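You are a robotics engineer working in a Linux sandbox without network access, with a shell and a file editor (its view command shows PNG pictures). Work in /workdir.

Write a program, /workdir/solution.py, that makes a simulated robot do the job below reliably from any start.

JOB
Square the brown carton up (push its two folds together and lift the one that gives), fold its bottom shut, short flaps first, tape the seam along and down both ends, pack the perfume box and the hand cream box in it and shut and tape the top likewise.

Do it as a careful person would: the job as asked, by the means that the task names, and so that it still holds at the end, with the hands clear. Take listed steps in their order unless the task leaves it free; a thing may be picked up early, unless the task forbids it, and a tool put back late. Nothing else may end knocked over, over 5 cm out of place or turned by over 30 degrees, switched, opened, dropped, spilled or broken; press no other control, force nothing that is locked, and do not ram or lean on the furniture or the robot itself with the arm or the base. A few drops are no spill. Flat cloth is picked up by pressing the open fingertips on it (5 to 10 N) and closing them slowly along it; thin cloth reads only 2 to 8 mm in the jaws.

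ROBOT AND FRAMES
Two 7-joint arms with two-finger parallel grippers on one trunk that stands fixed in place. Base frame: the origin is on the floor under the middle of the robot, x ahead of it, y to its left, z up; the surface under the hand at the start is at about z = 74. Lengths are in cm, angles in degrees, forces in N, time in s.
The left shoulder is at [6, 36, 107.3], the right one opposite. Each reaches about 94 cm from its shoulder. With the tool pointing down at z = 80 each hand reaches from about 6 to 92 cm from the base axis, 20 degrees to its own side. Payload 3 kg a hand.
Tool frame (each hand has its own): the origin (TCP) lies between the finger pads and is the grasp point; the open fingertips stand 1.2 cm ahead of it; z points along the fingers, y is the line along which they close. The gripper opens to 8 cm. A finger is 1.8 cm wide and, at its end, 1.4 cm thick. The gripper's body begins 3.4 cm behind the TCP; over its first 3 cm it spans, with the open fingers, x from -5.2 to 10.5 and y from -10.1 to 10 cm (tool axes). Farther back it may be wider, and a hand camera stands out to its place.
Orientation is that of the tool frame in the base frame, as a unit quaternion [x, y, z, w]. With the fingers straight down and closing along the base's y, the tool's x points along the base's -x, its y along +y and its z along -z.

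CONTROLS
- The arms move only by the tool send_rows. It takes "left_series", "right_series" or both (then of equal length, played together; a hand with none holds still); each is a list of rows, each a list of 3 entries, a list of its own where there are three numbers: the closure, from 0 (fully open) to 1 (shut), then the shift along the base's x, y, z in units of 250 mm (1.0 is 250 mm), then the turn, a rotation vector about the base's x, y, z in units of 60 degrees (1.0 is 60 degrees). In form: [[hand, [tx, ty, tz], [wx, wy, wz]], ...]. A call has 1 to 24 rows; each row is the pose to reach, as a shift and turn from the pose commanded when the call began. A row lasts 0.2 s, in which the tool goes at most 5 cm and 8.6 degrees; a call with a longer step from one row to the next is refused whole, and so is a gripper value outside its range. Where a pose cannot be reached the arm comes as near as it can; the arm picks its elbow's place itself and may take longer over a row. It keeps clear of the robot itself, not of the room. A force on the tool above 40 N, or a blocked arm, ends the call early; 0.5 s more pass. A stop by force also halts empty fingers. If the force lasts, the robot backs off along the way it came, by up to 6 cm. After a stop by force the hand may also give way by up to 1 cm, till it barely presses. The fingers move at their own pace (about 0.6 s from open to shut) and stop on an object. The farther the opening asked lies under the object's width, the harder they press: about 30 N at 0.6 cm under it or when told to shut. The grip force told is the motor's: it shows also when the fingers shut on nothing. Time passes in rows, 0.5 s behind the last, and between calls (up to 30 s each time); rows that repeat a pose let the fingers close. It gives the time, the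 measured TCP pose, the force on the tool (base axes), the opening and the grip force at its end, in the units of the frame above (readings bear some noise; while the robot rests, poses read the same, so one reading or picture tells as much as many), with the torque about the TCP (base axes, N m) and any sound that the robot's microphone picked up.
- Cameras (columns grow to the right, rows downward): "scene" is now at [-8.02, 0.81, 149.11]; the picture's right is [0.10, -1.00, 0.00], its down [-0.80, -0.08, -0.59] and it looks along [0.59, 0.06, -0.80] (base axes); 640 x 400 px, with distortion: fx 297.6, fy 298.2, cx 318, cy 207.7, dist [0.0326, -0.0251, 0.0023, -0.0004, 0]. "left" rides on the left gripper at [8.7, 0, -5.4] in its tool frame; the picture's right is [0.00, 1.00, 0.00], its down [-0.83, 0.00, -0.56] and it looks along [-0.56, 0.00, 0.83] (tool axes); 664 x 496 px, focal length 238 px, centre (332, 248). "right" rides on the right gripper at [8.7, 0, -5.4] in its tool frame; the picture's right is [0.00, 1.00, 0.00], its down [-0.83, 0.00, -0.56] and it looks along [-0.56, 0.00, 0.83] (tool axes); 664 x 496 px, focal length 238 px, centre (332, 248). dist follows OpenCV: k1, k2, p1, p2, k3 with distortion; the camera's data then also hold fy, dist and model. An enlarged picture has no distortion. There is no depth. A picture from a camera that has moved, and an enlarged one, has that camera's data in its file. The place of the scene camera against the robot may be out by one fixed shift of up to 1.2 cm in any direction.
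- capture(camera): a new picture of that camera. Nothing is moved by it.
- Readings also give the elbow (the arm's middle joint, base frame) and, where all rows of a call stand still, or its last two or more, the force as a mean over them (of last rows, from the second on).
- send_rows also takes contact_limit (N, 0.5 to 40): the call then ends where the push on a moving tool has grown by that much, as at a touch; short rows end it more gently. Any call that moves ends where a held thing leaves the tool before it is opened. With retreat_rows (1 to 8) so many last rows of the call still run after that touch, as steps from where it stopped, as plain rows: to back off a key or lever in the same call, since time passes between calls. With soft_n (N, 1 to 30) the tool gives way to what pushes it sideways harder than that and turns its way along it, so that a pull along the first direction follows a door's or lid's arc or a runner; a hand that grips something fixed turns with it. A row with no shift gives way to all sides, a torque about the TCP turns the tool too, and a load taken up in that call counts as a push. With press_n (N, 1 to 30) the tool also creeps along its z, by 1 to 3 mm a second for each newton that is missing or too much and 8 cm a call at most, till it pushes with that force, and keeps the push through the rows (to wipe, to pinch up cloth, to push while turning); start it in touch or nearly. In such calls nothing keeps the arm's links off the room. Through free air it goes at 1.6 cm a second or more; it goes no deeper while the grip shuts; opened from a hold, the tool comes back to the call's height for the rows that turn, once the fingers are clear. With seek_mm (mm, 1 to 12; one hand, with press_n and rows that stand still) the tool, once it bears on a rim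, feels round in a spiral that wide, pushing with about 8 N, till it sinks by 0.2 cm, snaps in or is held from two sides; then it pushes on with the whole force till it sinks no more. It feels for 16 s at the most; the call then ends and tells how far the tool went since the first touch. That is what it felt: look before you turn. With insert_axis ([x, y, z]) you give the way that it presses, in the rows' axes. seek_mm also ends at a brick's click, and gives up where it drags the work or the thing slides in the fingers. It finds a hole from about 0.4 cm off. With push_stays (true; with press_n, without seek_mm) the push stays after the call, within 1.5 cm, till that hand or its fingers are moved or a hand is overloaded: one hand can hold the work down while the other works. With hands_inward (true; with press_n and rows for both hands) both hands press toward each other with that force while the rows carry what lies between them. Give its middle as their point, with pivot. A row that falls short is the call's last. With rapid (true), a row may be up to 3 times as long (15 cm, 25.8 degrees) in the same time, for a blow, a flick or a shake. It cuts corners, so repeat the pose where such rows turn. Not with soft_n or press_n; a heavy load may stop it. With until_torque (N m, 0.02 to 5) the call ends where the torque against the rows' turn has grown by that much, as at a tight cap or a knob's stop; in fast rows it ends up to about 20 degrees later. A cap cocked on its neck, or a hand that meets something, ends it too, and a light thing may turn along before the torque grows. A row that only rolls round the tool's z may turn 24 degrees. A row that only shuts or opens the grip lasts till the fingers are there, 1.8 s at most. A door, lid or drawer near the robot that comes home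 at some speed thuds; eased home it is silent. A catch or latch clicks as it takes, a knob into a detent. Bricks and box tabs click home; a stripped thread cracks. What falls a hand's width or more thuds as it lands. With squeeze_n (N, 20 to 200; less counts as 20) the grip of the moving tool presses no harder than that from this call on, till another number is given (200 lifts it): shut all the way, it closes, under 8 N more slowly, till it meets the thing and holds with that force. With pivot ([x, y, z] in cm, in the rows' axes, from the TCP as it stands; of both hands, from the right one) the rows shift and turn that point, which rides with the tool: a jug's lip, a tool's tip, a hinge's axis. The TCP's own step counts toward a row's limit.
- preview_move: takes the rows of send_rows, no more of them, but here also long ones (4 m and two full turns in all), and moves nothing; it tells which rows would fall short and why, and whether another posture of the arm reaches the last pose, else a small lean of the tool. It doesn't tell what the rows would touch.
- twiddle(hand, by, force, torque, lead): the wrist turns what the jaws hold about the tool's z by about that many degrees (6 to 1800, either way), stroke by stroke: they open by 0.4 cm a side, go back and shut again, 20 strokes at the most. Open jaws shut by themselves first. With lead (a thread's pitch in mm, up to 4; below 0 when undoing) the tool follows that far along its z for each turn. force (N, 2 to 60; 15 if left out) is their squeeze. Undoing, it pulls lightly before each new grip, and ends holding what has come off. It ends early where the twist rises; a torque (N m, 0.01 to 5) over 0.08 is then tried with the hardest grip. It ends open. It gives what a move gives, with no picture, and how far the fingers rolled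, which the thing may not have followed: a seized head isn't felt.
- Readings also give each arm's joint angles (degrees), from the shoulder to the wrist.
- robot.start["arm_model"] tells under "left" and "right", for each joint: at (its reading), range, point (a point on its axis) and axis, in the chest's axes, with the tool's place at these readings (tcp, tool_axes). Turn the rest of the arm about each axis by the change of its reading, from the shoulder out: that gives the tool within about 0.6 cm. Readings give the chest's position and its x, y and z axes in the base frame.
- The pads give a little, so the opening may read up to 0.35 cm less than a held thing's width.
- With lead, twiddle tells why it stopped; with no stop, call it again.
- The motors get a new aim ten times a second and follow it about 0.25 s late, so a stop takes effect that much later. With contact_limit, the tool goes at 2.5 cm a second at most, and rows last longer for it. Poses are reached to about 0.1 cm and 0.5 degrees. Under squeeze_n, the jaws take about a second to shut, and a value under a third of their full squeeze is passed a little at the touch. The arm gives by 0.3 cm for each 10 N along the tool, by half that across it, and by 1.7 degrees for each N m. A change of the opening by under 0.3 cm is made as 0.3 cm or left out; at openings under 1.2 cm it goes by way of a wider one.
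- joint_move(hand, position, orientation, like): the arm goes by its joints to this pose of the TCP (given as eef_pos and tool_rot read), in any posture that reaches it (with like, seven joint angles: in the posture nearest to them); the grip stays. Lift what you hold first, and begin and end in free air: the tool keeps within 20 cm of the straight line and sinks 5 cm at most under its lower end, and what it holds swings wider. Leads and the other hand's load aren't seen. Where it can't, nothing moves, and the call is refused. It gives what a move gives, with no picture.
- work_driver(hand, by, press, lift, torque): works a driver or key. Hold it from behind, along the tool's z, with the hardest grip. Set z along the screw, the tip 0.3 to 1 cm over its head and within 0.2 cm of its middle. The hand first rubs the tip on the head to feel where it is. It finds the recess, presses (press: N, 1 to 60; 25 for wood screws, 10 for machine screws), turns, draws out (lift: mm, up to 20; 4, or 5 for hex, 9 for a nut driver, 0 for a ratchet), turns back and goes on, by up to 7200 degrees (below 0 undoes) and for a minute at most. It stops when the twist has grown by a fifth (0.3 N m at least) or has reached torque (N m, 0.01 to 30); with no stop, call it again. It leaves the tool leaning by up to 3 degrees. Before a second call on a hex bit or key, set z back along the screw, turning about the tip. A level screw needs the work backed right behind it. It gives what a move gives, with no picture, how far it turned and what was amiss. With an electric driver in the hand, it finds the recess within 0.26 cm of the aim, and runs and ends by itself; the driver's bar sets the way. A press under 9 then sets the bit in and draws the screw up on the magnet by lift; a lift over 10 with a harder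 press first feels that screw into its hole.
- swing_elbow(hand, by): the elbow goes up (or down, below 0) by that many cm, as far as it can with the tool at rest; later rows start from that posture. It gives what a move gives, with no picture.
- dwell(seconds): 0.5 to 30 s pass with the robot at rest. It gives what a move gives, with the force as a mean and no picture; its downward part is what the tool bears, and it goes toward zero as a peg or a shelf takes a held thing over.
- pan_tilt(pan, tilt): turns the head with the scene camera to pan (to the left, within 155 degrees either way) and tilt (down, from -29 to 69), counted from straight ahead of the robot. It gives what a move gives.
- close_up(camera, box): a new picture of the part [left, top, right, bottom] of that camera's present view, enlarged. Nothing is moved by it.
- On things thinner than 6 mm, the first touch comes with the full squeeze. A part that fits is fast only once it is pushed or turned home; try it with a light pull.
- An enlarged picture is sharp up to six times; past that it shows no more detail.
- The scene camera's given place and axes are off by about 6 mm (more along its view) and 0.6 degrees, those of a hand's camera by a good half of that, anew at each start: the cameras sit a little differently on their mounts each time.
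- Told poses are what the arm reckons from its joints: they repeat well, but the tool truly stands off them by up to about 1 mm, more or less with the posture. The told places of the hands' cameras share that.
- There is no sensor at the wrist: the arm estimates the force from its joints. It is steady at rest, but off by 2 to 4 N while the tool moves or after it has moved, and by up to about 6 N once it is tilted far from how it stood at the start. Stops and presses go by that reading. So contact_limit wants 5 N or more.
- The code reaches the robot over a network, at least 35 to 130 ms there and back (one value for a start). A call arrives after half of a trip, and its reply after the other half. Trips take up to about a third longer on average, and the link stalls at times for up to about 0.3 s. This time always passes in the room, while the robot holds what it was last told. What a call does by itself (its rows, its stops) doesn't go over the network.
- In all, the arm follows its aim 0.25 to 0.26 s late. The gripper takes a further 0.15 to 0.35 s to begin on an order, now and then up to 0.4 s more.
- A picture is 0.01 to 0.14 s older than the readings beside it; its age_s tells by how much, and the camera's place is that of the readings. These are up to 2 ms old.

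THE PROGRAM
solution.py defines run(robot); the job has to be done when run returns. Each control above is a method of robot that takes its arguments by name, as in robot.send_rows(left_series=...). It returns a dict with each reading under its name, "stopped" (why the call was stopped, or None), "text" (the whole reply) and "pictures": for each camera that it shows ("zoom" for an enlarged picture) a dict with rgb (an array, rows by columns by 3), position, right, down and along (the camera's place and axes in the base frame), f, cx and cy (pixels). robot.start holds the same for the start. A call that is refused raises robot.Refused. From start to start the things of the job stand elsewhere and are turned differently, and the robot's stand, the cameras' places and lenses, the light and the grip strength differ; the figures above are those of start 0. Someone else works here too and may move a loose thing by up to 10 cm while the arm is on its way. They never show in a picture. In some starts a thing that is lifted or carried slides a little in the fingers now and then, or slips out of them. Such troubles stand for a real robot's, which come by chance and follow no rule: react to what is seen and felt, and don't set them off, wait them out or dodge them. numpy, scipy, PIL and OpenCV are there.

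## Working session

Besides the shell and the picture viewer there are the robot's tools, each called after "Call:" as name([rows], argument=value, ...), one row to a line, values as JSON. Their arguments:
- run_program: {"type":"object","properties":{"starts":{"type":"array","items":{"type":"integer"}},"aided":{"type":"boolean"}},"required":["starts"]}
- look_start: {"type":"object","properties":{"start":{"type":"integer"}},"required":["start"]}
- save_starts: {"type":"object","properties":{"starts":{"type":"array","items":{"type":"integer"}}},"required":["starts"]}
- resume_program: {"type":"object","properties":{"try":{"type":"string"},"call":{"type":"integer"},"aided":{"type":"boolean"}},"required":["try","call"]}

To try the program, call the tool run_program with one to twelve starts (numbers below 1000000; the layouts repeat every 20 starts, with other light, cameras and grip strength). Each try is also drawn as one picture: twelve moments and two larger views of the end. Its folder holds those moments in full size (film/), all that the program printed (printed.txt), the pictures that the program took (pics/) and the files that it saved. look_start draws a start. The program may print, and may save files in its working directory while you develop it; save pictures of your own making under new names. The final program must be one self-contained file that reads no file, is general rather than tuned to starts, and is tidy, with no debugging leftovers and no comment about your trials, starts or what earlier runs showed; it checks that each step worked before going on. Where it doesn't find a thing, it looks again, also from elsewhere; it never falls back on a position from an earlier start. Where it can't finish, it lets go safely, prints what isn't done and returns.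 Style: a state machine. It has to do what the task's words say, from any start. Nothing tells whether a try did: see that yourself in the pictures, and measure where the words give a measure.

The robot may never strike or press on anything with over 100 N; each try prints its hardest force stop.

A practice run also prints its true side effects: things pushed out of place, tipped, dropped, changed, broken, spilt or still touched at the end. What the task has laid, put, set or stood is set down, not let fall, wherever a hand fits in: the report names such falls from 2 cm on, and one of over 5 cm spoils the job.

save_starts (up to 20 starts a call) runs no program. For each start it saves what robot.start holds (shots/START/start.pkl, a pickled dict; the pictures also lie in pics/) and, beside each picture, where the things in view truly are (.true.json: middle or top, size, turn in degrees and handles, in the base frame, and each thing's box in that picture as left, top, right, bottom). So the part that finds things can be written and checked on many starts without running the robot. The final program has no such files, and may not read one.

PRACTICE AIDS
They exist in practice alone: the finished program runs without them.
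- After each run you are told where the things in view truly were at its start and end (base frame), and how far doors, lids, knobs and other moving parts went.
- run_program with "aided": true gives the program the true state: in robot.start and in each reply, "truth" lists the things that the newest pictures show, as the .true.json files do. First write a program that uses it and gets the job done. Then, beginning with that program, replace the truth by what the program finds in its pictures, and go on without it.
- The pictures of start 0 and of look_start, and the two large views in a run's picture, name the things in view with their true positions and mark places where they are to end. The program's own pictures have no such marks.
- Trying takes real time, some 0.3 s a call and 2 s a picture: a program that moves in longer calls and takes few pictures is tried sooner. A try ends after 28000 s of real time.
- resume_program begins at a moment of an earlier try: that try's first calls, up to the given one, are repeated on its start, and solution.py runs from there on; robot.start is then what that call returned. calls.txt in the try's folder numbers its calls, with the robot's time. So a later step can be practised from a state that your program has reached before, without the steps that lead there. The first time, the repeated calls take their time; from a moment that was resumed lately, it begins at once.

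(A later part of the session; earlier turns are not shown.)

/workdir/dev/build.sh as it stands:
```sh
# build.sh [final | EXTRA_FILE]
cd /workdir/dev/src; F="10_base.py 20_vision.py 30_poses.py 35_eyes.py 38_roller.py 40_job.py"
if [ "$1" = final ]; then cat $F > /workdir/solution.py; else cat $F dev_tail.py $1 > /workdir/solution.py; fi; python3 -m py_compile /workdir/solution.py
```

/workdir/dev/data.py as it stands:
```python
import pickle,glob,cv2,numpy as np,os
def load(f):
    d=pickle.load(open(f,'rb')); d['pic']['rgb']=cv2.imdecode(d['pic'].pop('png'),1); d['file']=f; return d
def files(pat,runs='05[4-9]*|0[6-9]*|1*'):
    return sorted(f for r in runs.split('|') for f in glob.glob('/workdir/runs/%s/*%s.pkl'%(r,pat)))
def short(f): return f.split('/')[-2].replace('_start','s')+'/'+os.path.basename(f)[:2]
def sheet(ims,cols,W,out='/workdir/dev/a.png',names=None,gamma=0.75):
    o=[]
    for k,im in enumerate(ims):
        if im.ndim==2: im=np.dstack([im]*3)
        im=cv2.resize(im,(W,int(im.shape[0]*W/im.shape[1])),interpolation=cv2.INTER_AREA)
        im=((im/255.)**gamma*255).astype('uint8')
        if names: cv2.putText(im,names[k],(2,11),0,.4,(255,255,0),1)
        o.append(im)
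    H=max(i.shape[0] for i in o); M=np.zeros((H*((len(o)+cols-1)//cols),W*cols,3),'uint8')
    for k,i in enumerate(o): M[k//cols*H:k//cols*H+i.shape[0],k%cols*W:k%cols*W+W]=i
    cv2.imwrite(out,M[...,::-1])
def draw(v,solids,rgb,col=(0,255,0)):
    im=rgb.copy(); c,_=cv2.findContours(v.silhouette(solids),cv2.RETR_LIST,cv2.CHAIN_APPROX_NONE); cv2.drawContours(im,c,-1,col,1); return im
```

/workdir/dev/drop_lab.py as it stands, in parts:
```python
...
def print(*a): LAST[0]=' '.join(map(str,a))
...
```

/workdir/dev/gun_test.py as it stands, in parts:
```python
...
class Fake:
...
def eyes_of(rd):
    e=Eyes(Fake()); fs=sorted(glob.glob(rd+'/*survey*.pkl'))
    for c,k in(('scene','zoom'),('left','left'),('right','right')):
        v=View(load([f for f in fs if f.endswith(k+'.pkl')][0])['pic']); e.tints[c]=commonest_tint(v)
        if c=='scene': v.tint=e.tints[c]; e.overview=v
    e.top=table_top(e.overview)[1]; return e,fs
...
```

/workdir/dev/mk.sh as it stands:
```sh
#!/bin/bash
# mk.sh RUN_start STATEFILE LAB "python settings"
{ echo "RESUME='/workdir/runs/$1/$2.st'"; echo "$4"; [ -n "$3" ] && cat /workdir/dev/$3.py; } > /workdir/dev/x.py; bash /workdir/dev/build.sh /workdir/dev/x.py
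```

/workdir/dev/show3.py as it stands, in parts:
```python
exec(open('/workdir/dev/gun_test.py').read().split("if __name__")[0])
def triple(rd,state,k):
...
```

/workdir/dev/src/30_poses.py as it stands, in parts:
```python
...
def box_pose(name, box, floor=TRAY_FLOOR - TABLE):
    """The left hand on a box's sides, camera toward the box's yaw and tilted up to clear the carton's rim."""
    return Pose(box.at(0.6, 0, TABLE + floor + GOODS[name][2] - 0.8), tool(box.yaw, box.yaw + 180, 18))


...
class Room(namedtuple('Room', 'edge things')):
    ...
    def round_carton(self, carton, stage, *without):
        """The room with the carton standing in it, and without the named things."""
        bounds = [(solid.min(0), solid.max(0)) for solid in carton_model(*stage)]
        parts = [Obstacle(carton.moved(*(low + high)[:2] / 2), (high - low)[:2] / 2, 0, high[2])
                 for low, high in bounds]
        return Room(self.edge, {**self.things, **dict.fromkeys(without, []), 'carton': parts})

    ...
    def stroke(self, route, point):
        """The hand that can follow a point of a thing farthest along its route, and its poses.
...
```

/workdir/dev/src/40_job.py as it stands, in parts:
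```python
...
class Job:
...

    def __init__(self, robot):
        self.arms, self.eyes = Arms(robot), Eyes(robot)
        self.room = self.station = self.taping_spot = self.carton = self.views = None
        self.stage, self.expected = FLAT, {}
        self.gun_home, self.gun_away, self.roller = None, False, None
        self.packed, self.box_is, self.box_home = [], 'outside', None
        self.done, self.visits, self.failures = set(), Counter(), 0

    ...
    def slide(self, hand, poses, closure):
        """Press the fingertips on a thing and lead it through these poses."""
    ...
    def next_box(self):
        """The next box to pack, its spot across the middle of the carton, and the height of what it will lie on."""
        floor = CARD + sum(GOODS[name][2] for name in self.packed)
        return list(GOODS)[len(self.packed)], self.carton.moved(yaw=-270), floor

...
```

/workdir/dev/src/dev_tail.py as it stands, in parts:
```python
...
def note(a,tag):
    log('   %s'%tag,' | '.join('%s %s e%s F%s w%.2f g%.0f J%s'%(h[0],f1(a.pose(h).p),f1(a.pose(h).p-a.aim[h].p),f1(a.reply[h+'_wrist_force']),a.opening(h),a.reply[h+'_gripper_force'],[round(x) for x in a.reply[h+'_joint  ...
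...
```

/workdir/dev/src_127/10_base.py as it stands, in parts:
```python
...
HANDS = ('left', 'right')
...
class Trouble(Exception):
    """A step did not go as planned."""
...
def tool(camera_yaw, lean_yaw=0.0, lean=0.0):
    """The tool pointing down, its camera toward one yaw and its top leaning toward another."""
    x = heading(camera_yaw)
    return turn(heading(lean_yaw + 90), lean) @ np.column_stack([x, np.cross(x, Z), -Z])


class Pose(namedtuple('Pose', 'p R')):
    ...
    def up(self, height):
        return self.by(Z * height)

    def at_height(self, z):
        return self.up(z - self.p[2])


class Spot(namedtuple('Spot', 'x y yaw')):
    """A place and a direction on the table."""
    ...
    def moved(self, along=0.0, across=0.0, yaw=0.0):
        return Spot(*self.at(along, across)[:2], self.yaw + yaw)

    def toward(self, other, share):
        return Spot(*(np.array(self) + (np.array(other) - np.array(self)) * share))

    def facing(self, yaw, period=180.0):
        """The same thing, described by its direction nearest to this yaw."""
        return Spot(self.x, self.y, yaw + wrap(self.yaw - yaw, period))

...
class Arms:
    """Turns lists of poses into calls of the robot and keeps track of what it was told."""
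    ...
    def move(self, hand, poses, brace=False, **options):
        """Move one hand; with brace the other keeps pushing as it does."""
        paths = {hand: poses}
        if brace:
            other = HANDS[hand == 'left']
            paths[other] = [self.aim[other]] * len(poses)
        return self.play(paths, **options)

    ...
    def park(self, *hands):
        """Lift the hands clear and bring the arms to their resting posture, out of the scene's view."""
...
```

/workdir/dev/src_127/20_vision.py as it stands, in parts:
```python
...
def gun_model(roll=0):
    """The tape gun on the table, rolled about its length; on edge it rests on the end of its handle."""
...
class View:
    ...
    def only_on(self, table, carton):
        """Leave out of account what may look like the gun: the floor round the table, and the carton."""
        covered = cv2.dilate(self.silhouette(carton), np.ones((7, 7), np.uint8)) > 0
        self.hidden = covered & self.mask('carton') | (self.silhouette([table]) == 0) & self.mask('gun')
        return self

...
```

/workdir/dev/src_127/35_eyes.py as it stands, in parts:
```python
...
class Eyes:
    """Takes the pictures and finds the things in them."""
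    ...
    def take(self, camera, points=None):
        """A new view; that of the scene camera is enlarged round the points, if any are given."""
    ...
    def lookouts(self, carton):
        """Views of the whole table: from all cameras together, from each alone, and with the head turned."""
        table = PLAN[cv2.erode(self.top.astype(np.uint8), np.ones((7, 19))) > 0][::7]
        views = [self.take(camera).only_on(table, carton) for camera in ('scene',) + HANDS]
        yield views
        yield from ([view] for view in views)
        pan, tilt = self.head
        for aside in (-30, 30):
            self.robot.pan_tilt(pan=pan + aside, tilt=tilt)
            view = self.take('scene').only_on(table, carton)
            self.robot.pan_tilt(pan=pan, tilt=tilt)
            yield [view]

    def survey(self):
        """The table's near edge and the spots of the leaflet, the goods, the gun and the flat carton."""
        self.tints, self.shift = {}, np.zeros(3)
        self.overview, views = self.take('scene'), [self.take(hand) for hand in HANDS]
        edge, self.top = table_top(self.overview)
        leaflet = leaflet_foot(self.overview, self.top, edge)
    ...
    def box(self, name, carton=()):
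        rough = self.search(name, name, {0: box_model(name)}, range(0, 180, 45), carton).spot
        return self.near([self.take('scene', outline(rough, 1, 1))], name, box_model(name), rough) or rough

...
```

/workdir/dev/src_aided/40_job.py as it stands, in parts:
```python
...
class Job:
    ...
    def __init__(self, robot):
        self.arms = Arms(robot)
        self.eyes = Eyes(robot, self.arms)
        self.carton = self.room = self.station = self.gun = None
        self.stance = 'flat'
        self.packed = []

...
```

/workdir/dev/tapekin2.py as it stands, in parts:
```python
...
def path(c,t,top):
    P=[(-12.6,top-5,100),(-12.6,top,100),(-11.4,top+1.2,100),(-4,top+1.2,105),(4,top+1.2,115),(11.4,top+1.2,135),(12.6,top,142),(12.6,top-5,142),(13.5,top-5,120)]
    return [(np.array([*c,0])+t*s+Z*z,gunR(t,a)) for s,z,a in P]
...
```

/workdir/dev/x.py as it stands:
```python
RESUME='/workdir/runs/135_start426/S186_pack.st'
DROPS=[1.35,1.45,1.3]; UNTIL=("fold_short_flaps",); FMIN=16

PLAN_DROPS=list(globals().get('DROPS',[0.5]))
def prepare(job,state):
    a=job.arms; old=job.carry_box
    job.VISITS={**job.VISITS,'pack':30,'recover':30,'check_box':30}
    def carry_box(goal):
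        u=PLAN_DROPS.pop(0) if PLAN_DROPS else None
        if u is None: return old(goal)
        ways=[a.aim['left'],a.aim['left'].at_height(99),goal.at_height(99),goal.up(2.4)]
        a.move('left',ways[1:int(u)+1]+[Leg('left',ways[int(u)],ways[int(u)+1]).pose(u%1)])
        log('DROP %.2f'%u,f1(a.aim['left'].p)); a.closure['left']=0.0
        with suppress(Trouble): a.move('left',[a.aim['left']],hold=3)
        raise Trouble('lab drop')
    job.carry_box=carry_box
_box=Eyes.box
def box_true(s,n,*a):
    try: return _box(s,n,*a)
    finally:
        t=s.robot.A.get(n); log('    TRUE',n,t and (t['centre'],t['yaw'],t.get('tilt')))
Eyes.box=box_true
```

View /workdir/dev/a.png

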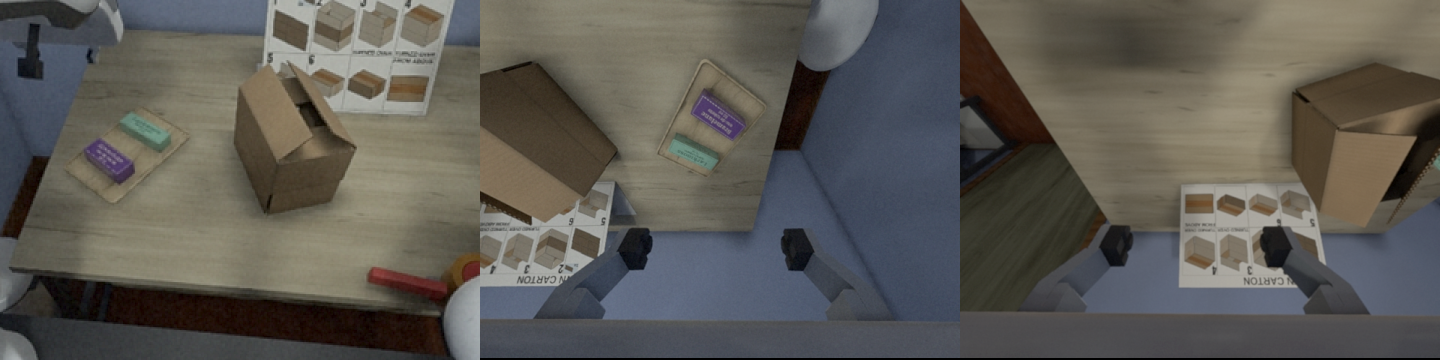

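```bash
cd /workdir && python3 - <<'E'
p='dev/src/35_eyes.py'; s=open(p).read()
s=s.replace('''    def __init__(self, robot):
        self.robot = robot
        self.head = robot.start['head pan, tilt']
''','''    def __init__(self, arms):
        self.arms, self.robot = arms, arms.robot
        self.head = self.robot.start['head pan, tilt']
''')
s=s.replace('''        """Views of the whole table: from all cameras together, from each alone, and with the head turned."""''',
'''        """Views of the table: from all cameras together and each alone, with the head turned, and straight down."""''')
s=s.replace('''            self.robot.pan_tilt(pan=pan, tilt=tilt)
            yield [view]
''','''            self.robot.pan_tilt(pan=pan, tilt=tilt)
            yield [view]
        for hand in HANDS[::-1]:
            self.arms.move(hand, [Pose(Arms.PARK[hand].p - 4 * X, tool(180, 0, 18))])
            view = self.take(hand).only_on(table, carton)
            self.arms.park(hand)
            yield [view]
''')
open(p,'w').write(s)
p='dev/src/40_job.py'; s=open(p).read()
s=s.replace('''        self.arms, self.eyes = Arms(robot), Eyes(robot)
''','''        self.arms = Arms(robot)
        self.eyes = Eyes(self.arms)
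''')
open(p,'w').write(s)
p='dev/gun_test.py'; s=open(p).read()
s=s.replace("e=Eyes(Fake())","f=Fake(); f.robot=f; e=Eyes(f)"); open(p,'w').write(s)
E
grep -n "Eyes(" dev/*.py dev/src/*.py | grep -v final_ | cut -c1-140
bash dev/mk.sh 138_start438 S209_fetch_gun drop_lab 'LAB_DROPS=0; SEED=5; FMIN=22'; grep -n "^ *209\|^ *208\|^ *210" runs/138_start438/calls.txt | cut -c1-200; head -3 runs/138_start438/calls.txt | cut -c1-200
```

```text
dev/gun_one.py:3:D=dict(scene=G(n+1,'zoom'),left=G(n+2,'left'),right=G(n+3,'right')); d=pickle.load(open(glob.glob(rd+'/S%d_*.st'%n)[0],'rb'
dev/gun_test.py:5:    f=Fake(); f.robot=f; e=Eyes(f); fs=sorted(glob.glob(rd+'/*survey*.pkl'))
dev/src/40_job.py:19:        self.eyes = Eyes(self.arms)
208:208 372.8 s capture
209:209 372.9 s capture
210:210 373.9 s close_up
1 1.0 s send_rows
2 2.5 s joint_move
3 4.0 s joint_move
```

Call:
resume_program(try="138_start438", call=209)

```text
start 438: the program ran to its end; ended at 432 s after 26 calls; force stops 3, the hardest at 62 N; side effects: parcel gun is still touched; picture: runs/140_start438/film.png
truly, at the start (base frame, cm): brown carton middle [44.1, -16.8, 74.2], turned -107.0 degrees; perfume box middle [52.4, 25.9, 76.4], turned -126.0 degrees; brown carton inside top [40.0, -15.6, 81.8], turned -107.0 degrees; hand cream box middle [62.4, 19.3, 76.2], turned -121.0 degrees; wooden tray middle [57.4, 22.6, 74.6], turned -34.0 degrees; brown carton back top flap middle [47.9, -33.7, 75.1], turned to 0.0 degrees (shut 90.0, open 0.0); brown carton back wall middle [39.6, -31.1, 75.1], turned to 178.0 degrees (shut 90.0, open 0.0); brown carton front top flap middle [52.3, -19.4, 74.2], turned to 0.0 degrees (shut 90.0, open 0.0); brown carton left top flap middle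 [53.0, -15.9, 74.8], turned to 0.0 degrees (shut 90.0, open 0.0); brown carton left wall middle [45.1, -13.5, 74.8], turned to 2.0 degrees (shut 90.0, open 0.0); brown carton back bottom flap middle [31.4, -28.6, 75.1], turned to 0.0 degrees (shut 90.0, open 0.0); brown carton front bottom flap middle [35.8, -14.3, 74.2], turned to 0.0 degrees (shut 90.0, open 0.0); brown carton left bottom flap middle [37.2, -11.0, 74.8], turned to 0.0 degrees (shut 90.0, open 0.0); red tape gun middle [45.5, -54.7, 76.9], turned -17.0 degrees; carton leaflet middle [85.5, -28.8, 87.3], turned -88.0 degrees
truly, at the end (base frame, cm): brown carton middle [52.8, -5.9, 86.4], turned -160.0 degrees; perfume box middle [52.4, 25.9, 76.4], turned -126.0 degrees; brown carton inside top [55.4, -13.1, 90.6], turned -160.0 degrees; hand cream box middle [62.4, 19.3, 76.2], turned -121.0 degrees; red tape gun middle [43.2, -55.8, 93.0], turned -94.0 degrees; wooden tray middle [57.4, 22.6, 74.6], turned -34.0 degrees; brown carton front bottom flap middle [53.8, -8.6, 93.7], turned to 50.2 degrees (shut 90.0, open 0.0); brown carton right wall middle [44.8, -17.0, 86.4], turned to 89.0 degrees (shut 90.0, open 0.0); brown carton back wall middle [57.8, -20.4, 86.4], turned to 91.0 degrees (shut 90.0, open 0.0); brown carton right bottom flap middle [48.4, -15.7, 90.5], turned to 94.3 degrees (shut 90.0, open 0.0); brown carton back bottom flap middle [56.8, -17.6, 93.7], turned to 50.3 degrees (shut 90.0, open 0.0); brown carton right top flap middle [44.8, -17.0, 78.2], turned to -0.0 degrees (shut 90.0, open 0.0); brown carton back top flap middle [57.8, -20.3, 77.8], turned to 1.0 degrees (shut 90.0, open 0.0); brown carton left bottom flap middle [62.2, -10.6, 90.6], turned to 93.1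 degrees (shut 90.0, open 0.0)
truly, parts that move: brown carton back top flap turns from 90 (shut) to 0 (open) degrees: 0 at the start, 0 to 1 on the way, 1 at the end; brown carton back wall turns from 90 (shut) to 0 (open) degrees: 178 at the start, 91 to 178 on the way, 91 at the end; brown carton front top flap turns from 90 (shut) to 0 (open) degrees: 0 at the start, 0 to 0.5 on the way, 0.5 at the end; brown carton left top flap turns from 90 (shut) to 0 (open) degrees: 0 at the start, 0 to 0 on the way, -0 at the end; brown carton left wall turns from 90 (shut) to 0 (open) degrees: 2 at the start, 2 to 89 on the way, 89 at the end; brown carton back bottom flap turns from 90 (shut) to 0 (open) degrees: 0 at the start, 0 to 50.3 on the way, 50.3 at the end; brown carton front bottom flap turns from 90 (shut) to 0 (open) degrees: 0 at the start, 0 to 50.2 on the way, 50.2 at the end; brown carton left bottom flap turns from 90 (shut) to 0 (open) degrees: 0 at the start, 0 to 93.1 on the way, 93.1 at the end
```

```bash
cd /workdir && R=runs/140_start438; cat $R/log.txt | cut -c1-260; ls $R/*.pkl; python3 - <<'E'
import sys,glob; sys.path.insert(0,'/workdir/dev')
from data import *
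fs=sorted(glob.glob('/workdir/runs/140_start438/*fetch_gun*.pkl'))
sheet([load(f)['pic']['rgb'] for f in fs[3:6]],3,480)
E
```

```text
STATE #209 t=373 fetch_gun elbows 0 0
    MARGIN #212 True 0.50 0.02 0.01 slack 1.0
    gun 0 [42.2 -41.4 183.5] TRUE None (4.6s)
    route 12: 42,-41,184 46,-52,224 46,-55,268 46,-55,314 46,-55,344 (0.6s)
    stroke right 12 cam -175..-15 lean -0 (0.8s)
   POSTURE #213 fetch_gun l J[-8,-35,21,148,12,55,5] E[-5,32,138] r J[-18,-22,8,167,5,35,-20] E[2,-34,140] False
   POSTURE #214 fetch_gun l J[-8,-35,21,148,12,55,5] E[-5,32,138] r J[-20,0,9,168,-1,12,-15] E[14,-38,139] False
    touch True right z 80.64 w4.78 (0.0s)
STATE #218 t=399 inspect elbows 32 -50
    carton ('bottom up', 92, 50) [55.7 -13.3 198.8] planned [55.7 -13.3 200.0]   (0.3s)
STATE #224 t=407 fetch_gun elbows 31 -31
    gun 0 [45.9 -54.7 341.2] TRUE None (4.6s)
STATE #227 t=407 check_tape elbows 0 0
    share 0.00 (0.0s)
STATE #227 t=407 take_gun elbows 0 0
    gun 0 [45.9 -54.8 341.2] TRUE None (4.6s)
    from_hands gun [45.7 -54.9 340.2] guess [45.9 -54.8 341.2]  (0.1s)
STATE #235 t=432 tape elbows 31 -50
runs/140_start438/210_fetch_gun_zoom.pkl
runs/140_start438/211_fetch_gun_left.pkl
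runs/140_start438/212_fetch_gun_right.pkl
runs/140_start438/222_inspect_zoom.pkl
runs/140_start438/223_inspect_left.pkl
runs/140_start438/224_inspect_right.pkl
runs/140_start438/225_fetch_gun_zoom.pkl
runs/140_start438/226_fetch_gun_left.pkl
runs/140_start438/227_fetch_gun_right.pkl
runs/140_start438/228_take_gun_zoom.pkl
runs/140_start438/229_take_gun_left.pkl
runs/140_start438/230_take_gun_right.pkl
runs/140_start438/232_take_gun_right.pkl
```

View /workdir/dev/a.png

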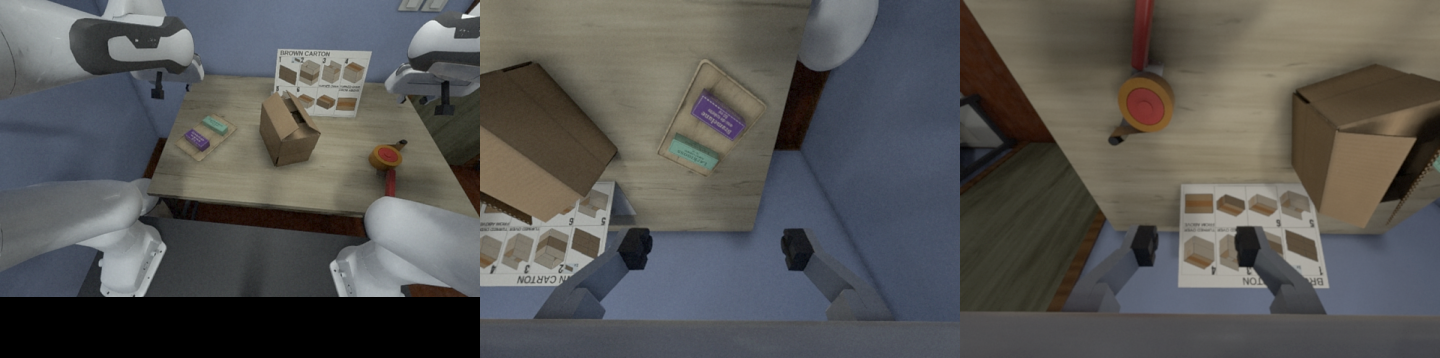

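```bash
cd /workdir && cat > dev/hide_lab.py <<'E'

def prepare(job,state):
    def hide():
        roll,gun,_=job.eyes.gun(job.solids); model=gun_model(0); room=job.room.round_carton(job.carton,job.stage,'gun')
        point=np.append(model[0].mean(0)[:2],model[0][:,2].max()); goal=Spot(*HIDE).facing(gun.yaw,360)
        job.slide(*room.stroke([gun.toward(goal,k/8) for k in range(9)],point),0.4); job.gun_away=True
        return job.inspect
    hide.__name__='hide'
    return hide
E
bash dev/mk.sh 140_start438 S227_take_gun hide_lab 'HIDE=(28.0,-44.0,258); FMIN=22; UNTIL=("tape",)'; ls runs/140_start438/*.st; tail -3 runs/140_start438/calls.txt
```

```text
runs/140_start438/S209_fetch_gun.st
runs/140_start438/S218_inspect.st
runs/140_start438/S224_fetch_gun.st
runs/140_start438/S227_take_gun.st
runs/140_start438/S235_tape.st
233 424.1 s send_rows
234 426.8 s send_rows
235 431.6 s send_rows
```

Call:
resume_program(try="140_start438", call=227)

```text
start 438: the program ran to its end; ended at 491 s after 40 calls; force stops 0; side effects: parcel gun is still touched; picture: runs/141_start438/film.png
truly, at the start (base frame, cm): brown carton middle [44.1, -16.8, 74.2], turned -107.0 degrees; perfume box middle [52.4, 25.9, 76.4], turned -126.0 degrees; brown carton inside top [40.0, -15.6, 81.8], turned -107.0 degrees; hand cream box middle [62.4, 19.3, 76.2], turned -121.0 degrees; wooden tray middle [57.4, 22.6, 74.6], turned -34.0 degrees; brown carton back top flap middle [47.9, -33.7, 75.1], turned to 0.0 degrees (shut 90.0, open 0.0); brown carton back wall middle [39.6, -31.1, 75.1], turned to 178.0 degrees (shut 90.0, open 0.0); brown carton front top flap middle [52.3, -19.4, 74.2], turned to 0.0 degrees (shut 90.0, open 0.0); brown carton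 left top flap middle [53.0, -15.9, 74.8], turned to 0.0 degrees (shut 90.0, open 0.0); brown carton left wall middle [45.1, -13.5, 74.8], turned to 2.0 degrees (shut 90.0, open 0.0); brown carton back bottom flap middle [31.4, -28.6, 75.1], turned to 0.0 degrees (shut 90.0, open 0.0); brown carton front bottom flap middle [35.8, -14.3, 74.2], turned to 0.0 degrees (shut 90.0, open 0.0); brown carton left bottom flap middle [37.2, -11.0, 74.8], turned to 0.0 degrees (shut 90.0, open 0.0); red tape gun middle [45.5, -54.7, 76.9], turned -17.0 degrees; carton leaflet middle [85.5, -28.8, 87.3], turned -88.0 degrees
truly, at the end (base frame, cm): brown carton middle [52.8, -5.9, 86.4], turned -160.0 degrees; perfume box middle [52.4, 25.9, 76.4], turned -126.0 degrees; brown carton inside top [55.4, -13.1, 90.6], turned -160.0 degrees; hand cream box middle [62.4, 19.3, 76.2], turned -121.0 degrees; red tape gun middle [43.5, -55.9, 93.2], turned -90.0 degrees; wooden tray middle [57.4, 22.6, 74.6], turned -34.0 degrees; brown carton front bottom flap middle [53.8, -8.6, 93.7], turned to 50.2 degrees (shut 90.0, open 0.0); brown carton right wall middle [44.8, -17.0, 86.4], turned to 89.0 degrees (shut 90.0, open 0.0); brown carton back wall middle [57.8, -20.4, 86.4], turned to 91.0 degrees (shut 90.0, open 0.0); brown carton right bottom flap middle [48.4, -15.7, 90.5], turned to 94.3 degrees (shut 90.0, open 0.0); brown carton back bottom flap middle [56.8, -17.6, 93.7], turned to 50.3 degrees (shut 90.0, open 0.0); brown carton right top flap middle [44.8, -17.0, 78.2], turned to -0.0 degrees (shut 90.0, open 0.0); brown carton back top flap middle [57.8, -20.3, 77.8], turned to 1.0 degrees (shut 90.0, open 0.0); brown carton left bottom flap middle [62.2, -10.6, 90.6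], turned to 93.1 degrees (shut 90.0, open 0.0)
truly, parts that move: brown carton back top flap turns from 90 (shut) to 0 (open) degrees: 0 at the start, 0 to 1 on the way, 1 at the end; brown carton back wall turns from 90 (shut) to 0 (open) degrees: 178 at the start, 91 to 178 on the way, 91 at the end; brown carton front top flap turns from 90 (shut) to 0 (open) degrees: 0 at the start, 0 to 0.5 on the way, 0.5 at the end; brown carton left top flap turns from 90 (shut) to 0 (open) degrees: 0 at the start, 0 to 0 on the way, -0 at the end; brown carton left wall turns from 90 (shut) to 0 (open) degrees: 2 at the start, 2 to 89 on the way, 89 at the end; brown carton back bottom flap turns from 90 (shut) to 0 (open) degrees: 0 at the start, 0 to 50.3 on the way, 50.3 at the end; brown carton front bottom flap turns from 90 (shut) to 0 (open) degrees: 0 at the start, 0 to 50.2 on the way, 50.2 at the end; brown carton left bottom flap turns from 90 (shut) to 0 (open) degrees: 0 at the start, 0 to 93.1 on the way, 93.1 at the end
```

```bash
cd /workdir && R=runs/141_start438; cat $R/log.txt | cut -c1-200; ls $R/*fetch*.pkl; python3 - <<'E'
import sys,glob; sys.path.insert(0,'/workdir/dev')
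from data import *
fs=sorted(glob.glob('/workdir/runs/141_start438/*fetch_gun*.pkl'))
sheet([load(f)['pic']['rgb'] for f in fs[:6]],3,480)
E
```

```text
STATE #227 t=408 hide elbows 0 0
    gun 0 [45.9 -54.9 340.5] TRUE None (4.9s)
    stroke right 9 cam -130..148 lean -20 (0.8s)
    touch True right z 80.88 w4.78 (0.0s)
   POSTURE #236 hide l J[-8,-35,21,148,12,55,5] E[-5,32,138] r J[-22,1,-6,168,3,31,1] E[14,-40,139] False
STATE #236 t=434 inspect elbows 32 -42
    carton ('bottom up', 92, 50) [55.7 -13.3 198.5] planned [55.7 -13.3 200.0]   (0.4s)
STATE #242 t=438 fetch_gun elbows 32 -32
    gun 0 [32.6 -49.8 330.5] TRUE None (4.8s)
    route 5: 33,-50,330 43,-55,344 46,-55,344 (0.6s)
    stroke right 5 cam -130..-117 lean -0 (0.5s)
    touch True right z 80.65 w4.78 (0.0s)
STATE #250 t=462 inspect elbows 32 -41
    carton ('bottom up', 92, 50) [55.7 -13.2 199.2] planned [55.7 -13.3 200.0]   (0.3s)
STATE #256 t=467 fetch_gun elbows 31 -37
    gun 0 [45.8 -54.9 343.5] TRUE None (4.8s)
STATE #259 t=467 check_tape elbows 0 0
    share 0.00 (0.0s)
STATE #259 t=467 take_gun elbows 0 0
    gun 0 [46.0 -54.9 343.8] TRUE None (4.6s)
    from_hands gun [45.8 -54.9 343.8] guess [46.0 -54.9 343.8]  (0.1s)
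STATE #267 t=491 tape elbows 31 -50
runs/141_start438/243_fetch_gun_zoom.pkl
runs/141_start438/244_fetch_gun_left.pkl
runs/141_start438/245_fetch_gun_right.pkl
runs/141_start438/257_fetch_gun_zoom.pkl
runs/141_start438/258_fetch_gun_left.pkl
runs/141_start438/259_fetch_gun_right.pkl
```

View /workdir/dev/a.png

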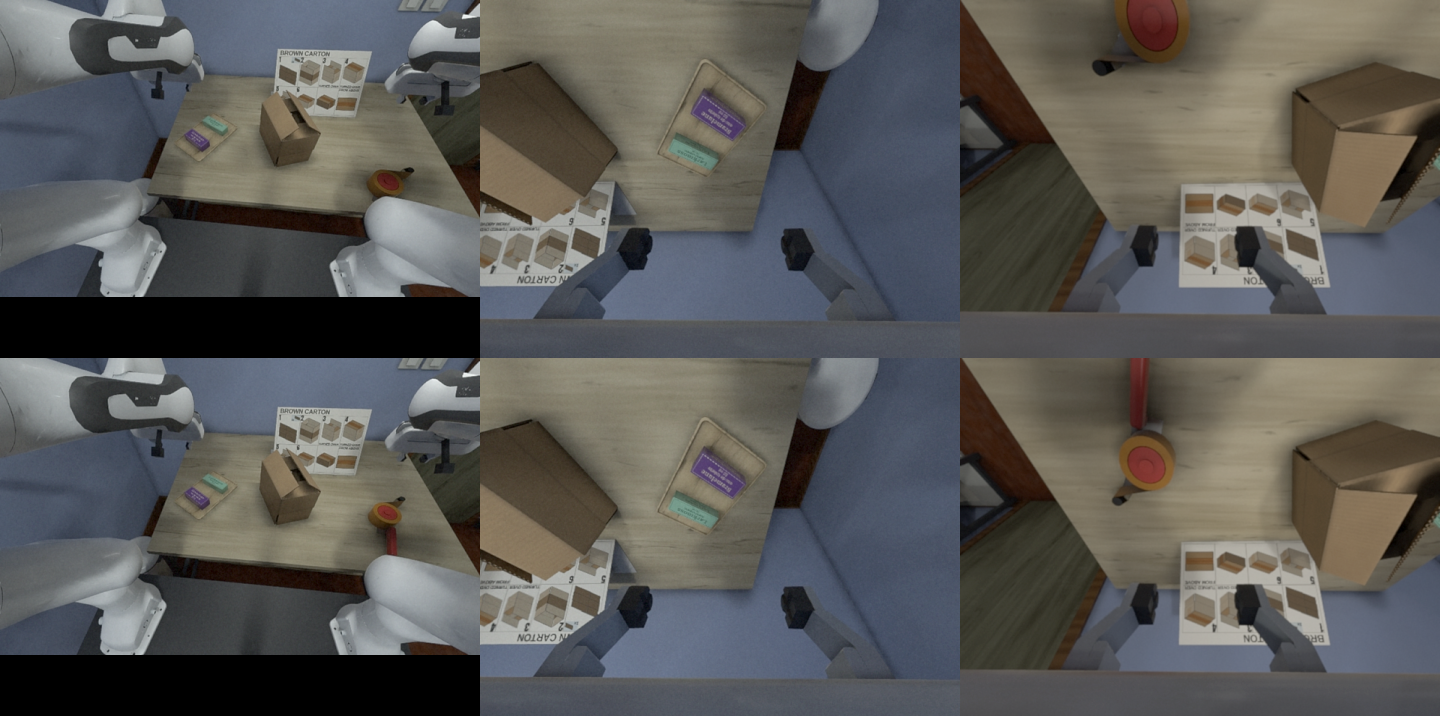

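```bash
cd /workdir && cat > dev/hide_lab.py <<'E'

def prepare(job,state):
    def hide():
        goal=None
        for via in HIDE:
            roll,gun,_=job.eyes.gun(job.solids); model=gun_model(0); room=job.room.round_carton(job.carton,job.stage,'gun')
            point=np.append(model[0].mean(0)[:2],model[0][:,2].max()); goal=Spot(*via).facing(gun.yaw,360)
            job.slide(*room.stroke([gun.toward(goal,k/8) for k in range(9)],point),0.4); job.gun_away=True; job.arms.park()
        return job.inspect
    hide.__name__='hide'
    return hide
E
bash dev/mk.sh 140_start438 S227_take_gun hide_lab 'HIDE=[(45,-44,258),(27.5,-44.0,258)]; FMIN=22; UNTIL=("tape",)'
```

```text
(no output)
```

Call:
resume_program(try="140_start438", call=227)

```text
start 438: the program ran to its end; ended at 520 s after 53 calls; force stops 0; side effects: parcel gun is still touched; picture: runs/142_start438/film.png
truly, at the start (base frame, cm): brown carton middle [44.1, -16.8, 74.2], turned -107.0 degrees; perfume box middle [52.4, 25.9, 76.4], turned -126.0 degrees; brown carton inside top [40.0, -15.6, 81.8], turned -107.0 degrees; hand cream box middle [62.4, 19.3, 76.2], turned -121.0 degrees; wooden tray middle [57.4, 22.6, 74.6], turned -34.0 degrees; brown carton back top flap middle [47.9, -33.7, 75.1], turned to 0.0 degrees (shut 90.0, open 0.0); brown carton back wall middle [39.6, -31.1, 75.1], turned to 178.0 degrees (shut 90.0, open 0.0); brown carton front top flap middle [52.3, -19.4, 74.2], turned to 0.0 degrees (shut 90.0, open 0.0); brown carton left top flap middle [53.0, -15.9, 74.8], turned to 0.0 degrees (shut 90.0, open 0.0); brown carton left wall middle [45.1, -13.5, 74.8], turned to 2.0 degrees (shut 90.0, open 0.0); brown carton back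 bottom flap middle [31.4, -28.6, 75.1], turned to 0.0 degrees (shut 90.0, open 0.0); brown carton front bottom flap middle [35.8, -14.3, 74.2], turned to 0.0 degrees (shut 90.0, open 0.0); brown carton left bottom flap middle [37.2, -11.0, 74.8], turned to 0.0 degrees (shut 90.0, open 0.0); red tape gun middle [45.5, -54.7, 76.9], turned -17.0 degrees; carton leaflet middle [85.5, -28.8, 87.3], turned -88.0 degrees
truly, at the end (base frame, cm): brown carton middle [52.8, -5.9, 86.4], turned -160.0 degrees; perfume box middle [52.4, 25.9, 76.4], turned -126.0 degrees; brown carton inside top [55.4, -13.1, 90.6], turned -160.0 degrees; hand cream box middle [62.4, 19.3, 76.2], turned -121.0 degrees; red tape gun middle [43.2, -55.8, 92.9], turned -90.0 degrees; wooden tray middle [57.4, 22.6, 74.6], turned -34.0 degrees; brown carton front bottom flap middle [53.8, -8.6, 93.7], turned to 50.2 degrees (shut 90.0, open 0.0); brown carton right wall middle [44.8, -17.0, 86.4], turned to 89.0 degrees (shut 90.0, open 0.0); brown carton back wall middle [57.8, -20.4, 86.4], turned to 91.0 degrees (shut 90.0, open 0.0); brown carton right bottom flap middle [48.4, -15.7, 90.5], turned to 94.3 degrees (shut 90.0, open 0.0); brown carton back bottom flap middle [56.8, -17.6, 93.7], turned to 50.3 degrees (shut 90.0, open 0.0); brown carton right top flap middle [44.8, -17.0, 78.2], turned to -0.0 degrees (shut 90.0, open 0.0); brown carton back top flap middle [57.8, -20.3, 77.8], turned to 1.0 degrees (shut 90.0, open 0.0); brown carton left bottom flap middle [62.2, -10.6, 90.6], turned to 93.1 degrees (shut 90.0, open 0.0)
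truly, parts that move: brown carton back top flap turns from 90 (shut) to 0 (open) degrees: 0 at the start, 0 to 1 on the way, 1 at the end; brown carton back wall turns from 90 (shut) to 0 (open) degrees: 178 at the start, 91 to 178 on the way, 91 at the end; brown carton front top flap turns from 90 (shut) to 0 (open) degrees: 0 at the start, 0 to 0.5 on the way, 0.5 at the end; brown carton left top flap turns from 90 (shut) to 0 (open) degrees: 0 at the start, 0 to 0 on the way, 0 at the end; brown carton left wall turns from 90 (shut) to 0 (open) degrees: 2 at the start, 2 to 89 on the way, 89 at the end; brown carton back bottom flap turns from 90 (shut) to 0 (open) degrees: 0 at the start, 0 to 50.3 on the way, 50.3 at the end; brown carton front bottom flap turns from 90 (shut) to 0 (open) degrees: 0 at the start, 0 to 50.2 on the way, 50.2 at the end; brown carton left bottom flap turns from 90 (shut) to 0 (open) degrees: 0 at the start, 0 to 93.1 on the way, 93.1 at the end
```

```bash
cd /workdir && R=runs/142_start438; cat $R/log.txt | cut -c1-200; ls $R/*fetch*.pkl; python3 - <<'E'
import sys,glob; sys.path.insert(0,'/workdir/dev')
from data import *
fs=sorted(glob.glob('/workdir/runs/142_start438/*fetch_gun*.pkl'))
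sheet([load(f)['pic']['rgb'] for f in fs[:6]],3,400)
E
```

```text
STATE #227 t=408 hide elbows 0 0
    gun 0 [45.8 -54.7 341.0] TRUE None (4.2s)
    stroke right 9 cam -130..147 lean -0 (0.8s)
    touch True right z 80.66 w4.78 (0.0s)
    gun 0 [44.9 -44.2 262.8] TRUE None (4.5s)
    stroke right 9 cam -160..-165 lean -20 (0.7s)
    touch True right z 80.87 w4.78 (0.0s)
   POSTURE #246 hide l J[-8,-35,21,148,12,55,5] E[-5,32,138] r J[-25,0,-2,171,-30,27,-13] E[14,-40,139] False
STATE #249 t=462 inspect elbows 32 -42
    carton ('bottom up', 92, 50) [55.7 -13.2 199.0] planned [55.7 -13.3 200.0]   (0.3s)
STATE #255 t=465 fetch_gun elbows 32 -32
    gun 0 [38.3 -44.4 260.0] TRUE None (4.9s)
    route 7: 38,-44,260 46,-55,298 46,-55,344 46,-55,344 (0.7s)
    stroke right 7 cam -130..-47 lean -0 (0.7s)
    touch True right z 80.63 w4.78 (0.0s)
STATE #263 t=490 inspect elbows 32 -45
    carton ('bottom up', 92, 50) [55.7 -13.3 199.0] planned [55.7 -13.2 200.0]   (0.3s)
STATE #269 t=497 fetch_gun elbows 31 -34
    gun 0 [45.9 -54.5 343.0] TRUE None (4.3s)
STATE #272 t=497 check_tape elbows 0 0
    share 0.00 (0.0s)
STATE #272 t=497 take_gun elbows 0 0
    gun 0 [45.9 -54.5 343.2] TRUE None (4.3s)
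    from_hands gun [45.5 -54.7 342.5] guess [45.9 -54.5 343.2]  (0.1s)
STATE #280 t=520 tape elbows 32 -50
runs/142_start438/256_fetch_gun_zoom.pkl
runs/142_start438/257_fetch_gun_left.pkl
runs/142_start438/258_fetch_gun_right.pkl
runs/142_start438/270_fetch_gun_zoom.pkl
runs/142_start438/271_fetch_gun_left.pkl
runs/142_start438/272_fetch_gun_right.pkl
```

View /workdir/dev/a.png

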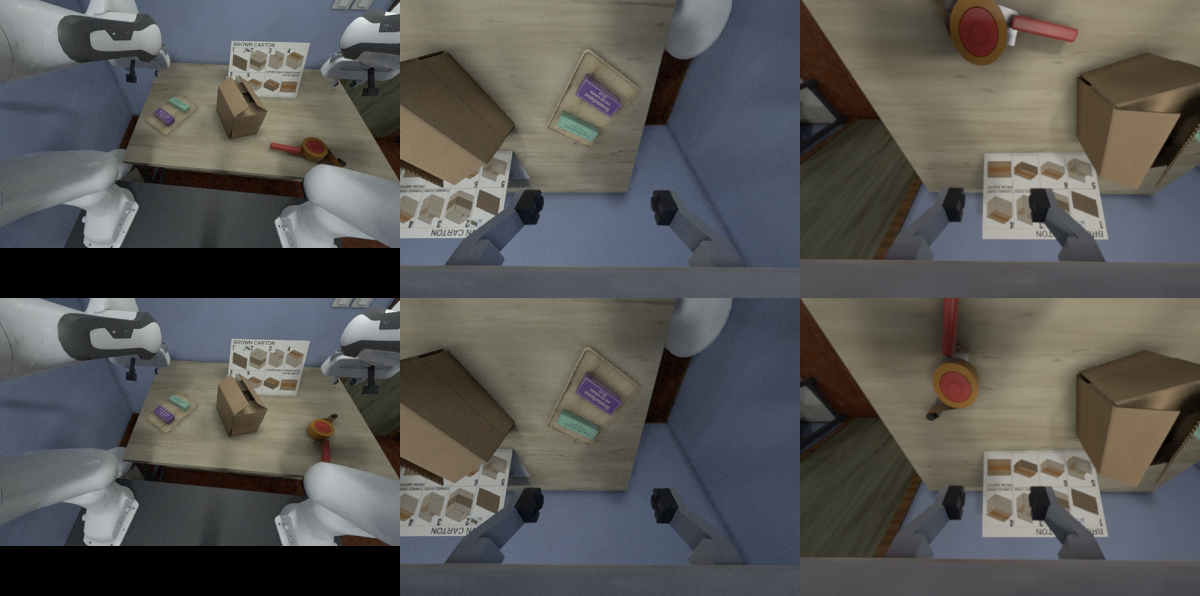

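```bash
cd /workdir && cat > dev/skip_lab.py <<'E'

_look=Eyes.lookouts
def lookouts(s,carton):
    for k,v in enumerate(_look(s,carton)):
        if k>=SKIP[0]: yield v
Eyes.lookouts=lookouts
def prepare(job,state):
    def look():
        SKIP[0]=6; job.eyes.gun(job.solids); note(job.arms,'after')
        SKIP[0]=7; job.eyes.box('perfume box',job.solids); note(job.arms,'after')
    look.__name__='look'
    return look
SKIP=[0]
E
bash dev/mk.sh 142_start438 S255_fetch_gun skip_lab 'FMIN=22'
```

```text
(no output)
```

Call:
resume_program(try="142_start438", call=255)

```text
start 438: the program ran to its end; ended at 491 s after 31 calls; force stops 0; side effects: none; picture: runs/143_start438/film.png
truly, at the start (base frame, cm): brown carton middle [44.1, -16.8, 74.2], turned -107.0 degrees; perfume box middle [52.4, 25.9, 76.4], turned -126.0 degrees; brown carton inside top [40.0, -15.6, 81.8], turned -107.0 degrees; hand cream box middle [62.4, 19.3, 76.2], turned -121.0 degrees; wooden tray middle [57.4, 22.6, 74.6], turned -34.0 degrees; brown carton back top flap middle [47.9, -33.7, 75.1], turned to 0.0 degrees (shut 90.0, open 0.0); brown carton back wall middle [39.6, -31.1, 75.1], turned to 178.0 degrees (shut 90.0, open 0.0); brown carton front top flap middle [52.3, -19.4, 74.2], turned to 0.0 degrees (shut 90.0, open 0.0); brown carton left top flap middle [53.0, -15.9, 74.8], turned to 0.0 degrees (shut 90.0, open 0.0); brown carton left wall middle [45.1, -13.5, 74.8], turned to 2.0 degrees (shut 90.0, open 0.0); brown carton back bottom flap middle [31.4, -28.6, 75.1], turned to 0.0 degrees (shut 90.0, open 0.0); brown carton front bottom flap middle [35.8, -14.3, 74.2], turned to 0.0 degrees (shut 90.0, open 0.0); brown carton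 left bottom flap middle [37.2, -11.0, 74.8], turned to 0.0 degrees (shut 90.0, open 0.0); red tape gun middle [45.5, -54.7, 76.9], turned -17.0 degrees; carton leaflet middle [85.5, -28.8, 87.3], turned -88.0 degrees
truly, at the end (base frame, cm): brown carton middle [52.8, -5.9, 86.4], turned -160.0 degrees; perfume box middle [52.4, 25.9, 76.4], turned -126.0 degrees; brown carton inside top [55.4, -13.1, 90.6], turned -160.0 degrees; hand cream box middle [62.4, 19.3, 76.2], turned -121.0 degrees; brown carton back bottom flap middle [56.8, -17.6, 93.7], turned to 50.3 degrees (shut 90.0, open 0.0); red tape gun middle [38.4, -44.3, 76.9], turned -99.0 degrees; brown carton right bottom flap middle [48.4, -15.7, 90.5], turned to 94.3 degrees (shut 90.0, open 0.0); brown carton back wall middle [57.8, -20.4, 86.4], turned to 91.0 degrees (shut 90.0, open 0.0); brown carton right wall middle [44.8, -17.0, 86.4], turned to 89.0 degrees (shut 90.0, open 0.0); wooden tray middle [57.4, 22.6, 74.6], turned -34.0 degrees; brown carton front bottom flap middle [53.8, -8.6, 93.7], turned to 50.2 degrees (shut 90.0, open 0.0); brown carton right top flap middle [44.8, -17.0, 78.2], turned to -0.0 degrees (shut 90.0, open 0.0); brown carton back top flap middle [57.8, -20.3, 77.8], turned to 1.0 degrees (shut 90.0, open 0.0); brown carton left bottom flap middle [62.2, -10.6, 90.6], turned to 93.1 degrees (shut 90.0, open 0.0)
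truly, parts that move: brown carton back top flap turns from 90 (shut) to 0 (open) degrees: 0 at the start, 0 to 1 on the way, 1 at the end; brown carton back wall turns from 90 (shut) to 0 (open) degrees: 178 at the start, 91 to 178 on the way, 91 at the end; brown carton front top flap turns from 90 (shut) to 0 (open) degrees: 0 at the start, 0 to 0.5 on the way, 0.5 at the end; brown carton left top flap turns from 90 (shut) to 0 (open) degrees: 0 at the start, 0 to 0 on the way, 0 at the end; brown carton left wall turns from 90 (shut) to 0 (open) degrees: 2 at the start, 2 to 89 on the way, 89 at the end; brown carton back bottom flap turns from 90 (shut) to 0 (open) degrees: 0 at the start, 0 to 50.3 on the way, 50.3 at the end; brown carton front bottom flap turns from 90 (shut) to 0 (open) degrees: 0 at the start, 0 to 50.2 on the way, 50.2 at the end; brown carton left bottom flap turns from 90 (shut) to 0 (open) degrees: 0 at the start, 0 to 93.1 on the way, 93.1 at the end
```

```bash
cd /workdir && R=runs/143_start438; cat $R/log.txt | cut -c1-260; ls $R/*look*.pkl; python3 - <<'E'
import sys,glob; sys.path.insert(0,'/workdir/dev')
from data import *
fs=sorted(glob.glob('/workdir/runs/143_start438/*look*.pkl'))
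fs=[f for f in fs if 'zoom' not in f]
sheet([load(f)['pic']['rgb'] for f in [fs[2],fs[-1]]],2,480)
E
```

```text
STATE #255 t=465 look elbows 0 0
    gun 0 [38.2 -44.4 260.0] TRUE None (1.8s)
   after l [45.0 26.0 110.0] e[0.0 0.0 -0.0] F[-0.2 -0.8 0.2] w8.00 g0 J[-8,-35,21,148,12,55,5] | r [45.0 -43.9 110.0] e[0.0 0.0 0.0] F[-1.3 -0.5 -0.7] w4.78 g0 J[-18,-34,6,149,7,55,-17]
    box [51.6 25.8 54.0]  (0.4s)
   after l [45.0 26.0 110.0] e[0.0 0.0 0.0] F[0.0 0.4 0.5] w8.00 g0 J[-8,-35,21,148,12,55,4] | r [45.0 -44.0 110.0] e[0.0 0.0 0.0] F[-1.3 -0.6 1.4] w4.78 g0 J[-19,-34,6,149,7,55,-18]
runs/143_start438/256_look_zoom.pkl
runs/143_start438/257_look_left.pkl
runs/143_start438/258_look_right.pkl
runs/143_start438/260_look_zoom.pkl
runs/143_start438/263_look_zoom.pkl
runs/143_start438/266_look_right.pkl
runs/143_start438/269_look_zoom.pkl
runs/143_start438/270_look_left.pkl
runs/143_start438/271_look_right.pkl
runs/143_start438/273_look_zoom.pkl
runs/143_start438/276_look_zoom.pkl
runs/143_start438/279_look_right.pkl
runs/143_start438/283_look_left.pkl
runs/143_start438/286_look_zoom.pkl
```

View /workdir/dev/a.png

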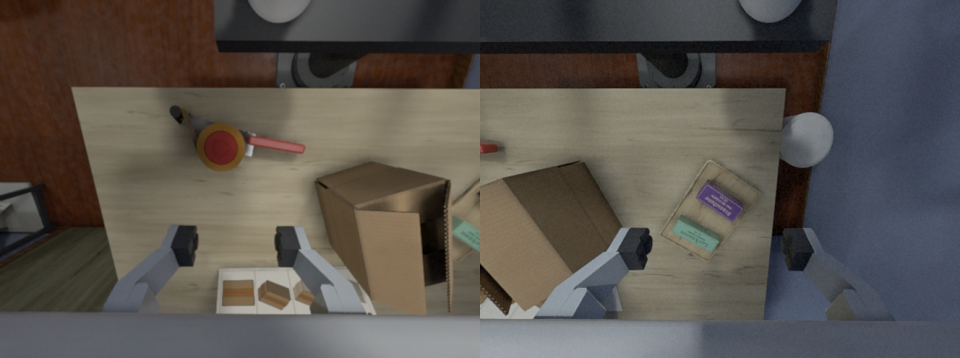

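```bash
cd /workdir && cat dev/box_lab.py; grep -l "stroke left\|stroke right" runs/*/log.txt | xargs grep -l "DROP" | head; grep -B6 -A3 "stroke" runs/*/log.txt | grep -B3 -A6 " box \[" | grep -A3 -B3 "route" | cut -c1-170 | head -40; python3 - <<'E'
import glob
for f in sorted(glob.glob('/workdir/runs/*/log.txt')):
    L=open(f).read().split('\n'); st=''
    for l in L:
        if l.startswith('STATE'): st=l
        if l.strip().startswith('stroke') and 'pack' in st: print(f,st,l)
E
```

```text
PLAN_DROPS=list(globals().get('DROPS',[0.5]))
def prepare(job,state):
    a=job.arms; old=job.carry_box
    job.VISITS={**job.VISITS,'pack':30,'recover':30,'check_box':30}
    def carry_box(goal):
        u=PLAN_DROPS.pop(0) if PLAN_DROPS else None
        if u is None: return old(goal)
        ways=[a.aim['left'],a.aim['left'].at_height(99),goal.at_height(99),goal.up(2.4)]
        a.move('left',ways[1:int(u)+1]+[Leg('left',ways[int(u)],ways[int(u)+1]).pose(u%1)])
        log('DROP %.2f'%u,f1(a.aim['left'].p)); a.closure['left']=0.0
        with suppress(Trouble): a.move('left',[a.aim['left']],hold=3)
        raise Trouble('lab drop')
    job.carry_box=carry_box
_box=Eyes.box
def box_true(s,n,*a):
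    try: return _box(s,n,*a)
    finally:
        t=s.robot.A.get(n); log('    TRUE',n,t and (t['centre'],t['yaw'],t.get('tilt')))
Eyes.box=box_true
runs/080_start4/log.txt
runs/138_start438/log.txt
```

```bash
cd /workdir && ls runs/135_start426/*pack*.st; grep survey runs/135_start426/log.txt | cut -c1-250; head -2 runs/139_start426/log.txt; cat > dev/beside_lab.py <<'E'

def prepare(job,state):
    a=job.arms; old=job.carry_box; first=[True]
    def carry_box(goal):
        if not first.pop() if first else True: return old(goal)
        name=job.next_box[0]; tray=job.room.things['tray'][0].spot
        spots=[tray.moved(0,s*(8.5+2.5+0.8)).facing(75) for s in (1,-1)]; spot=min(spots,key=lambda s:s.y*SGN)
        g=box_pose(name,spot,0); log('BESIDE',f1(spot))
        a.move('left',[a.aim['left'].at_height(90),g.at_height(90),g.up(3)],step=2); a.closure['left']=0.0
        with suppress(Trouble): a.move('left',[a.aim['left']],hold=3)
        raise Trouble('lab drop')
    job.carry_box=carry_box
E
echo ok
```

```text
runs/135_start426/S186_pack.st
runs/135_start426/S210_pack.st
STATE #0 t=0 survey elbows 0 0
    survey edge 30.2 leaflet [83.1 -25.0 6.1] goods ['[55.1 26.8 115.8]', '[44.2 21.5 118.8]'] gun [51.2 -51.1 -3.5] flat [44.7 -16.2 252.8] shift [-0.8 -0.8 0.0]  (6.9s)
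STATE #186 t=391 pack elbows 0 0
    TRUE perfume box None
ok
```

```bash
cd /workdir && bash dev/mk.sh 135_start426 S186_pack beside_lab 'SGN=1; FMIN=14; UNTIL=("check_box",)'
```

```text
(no output)
```

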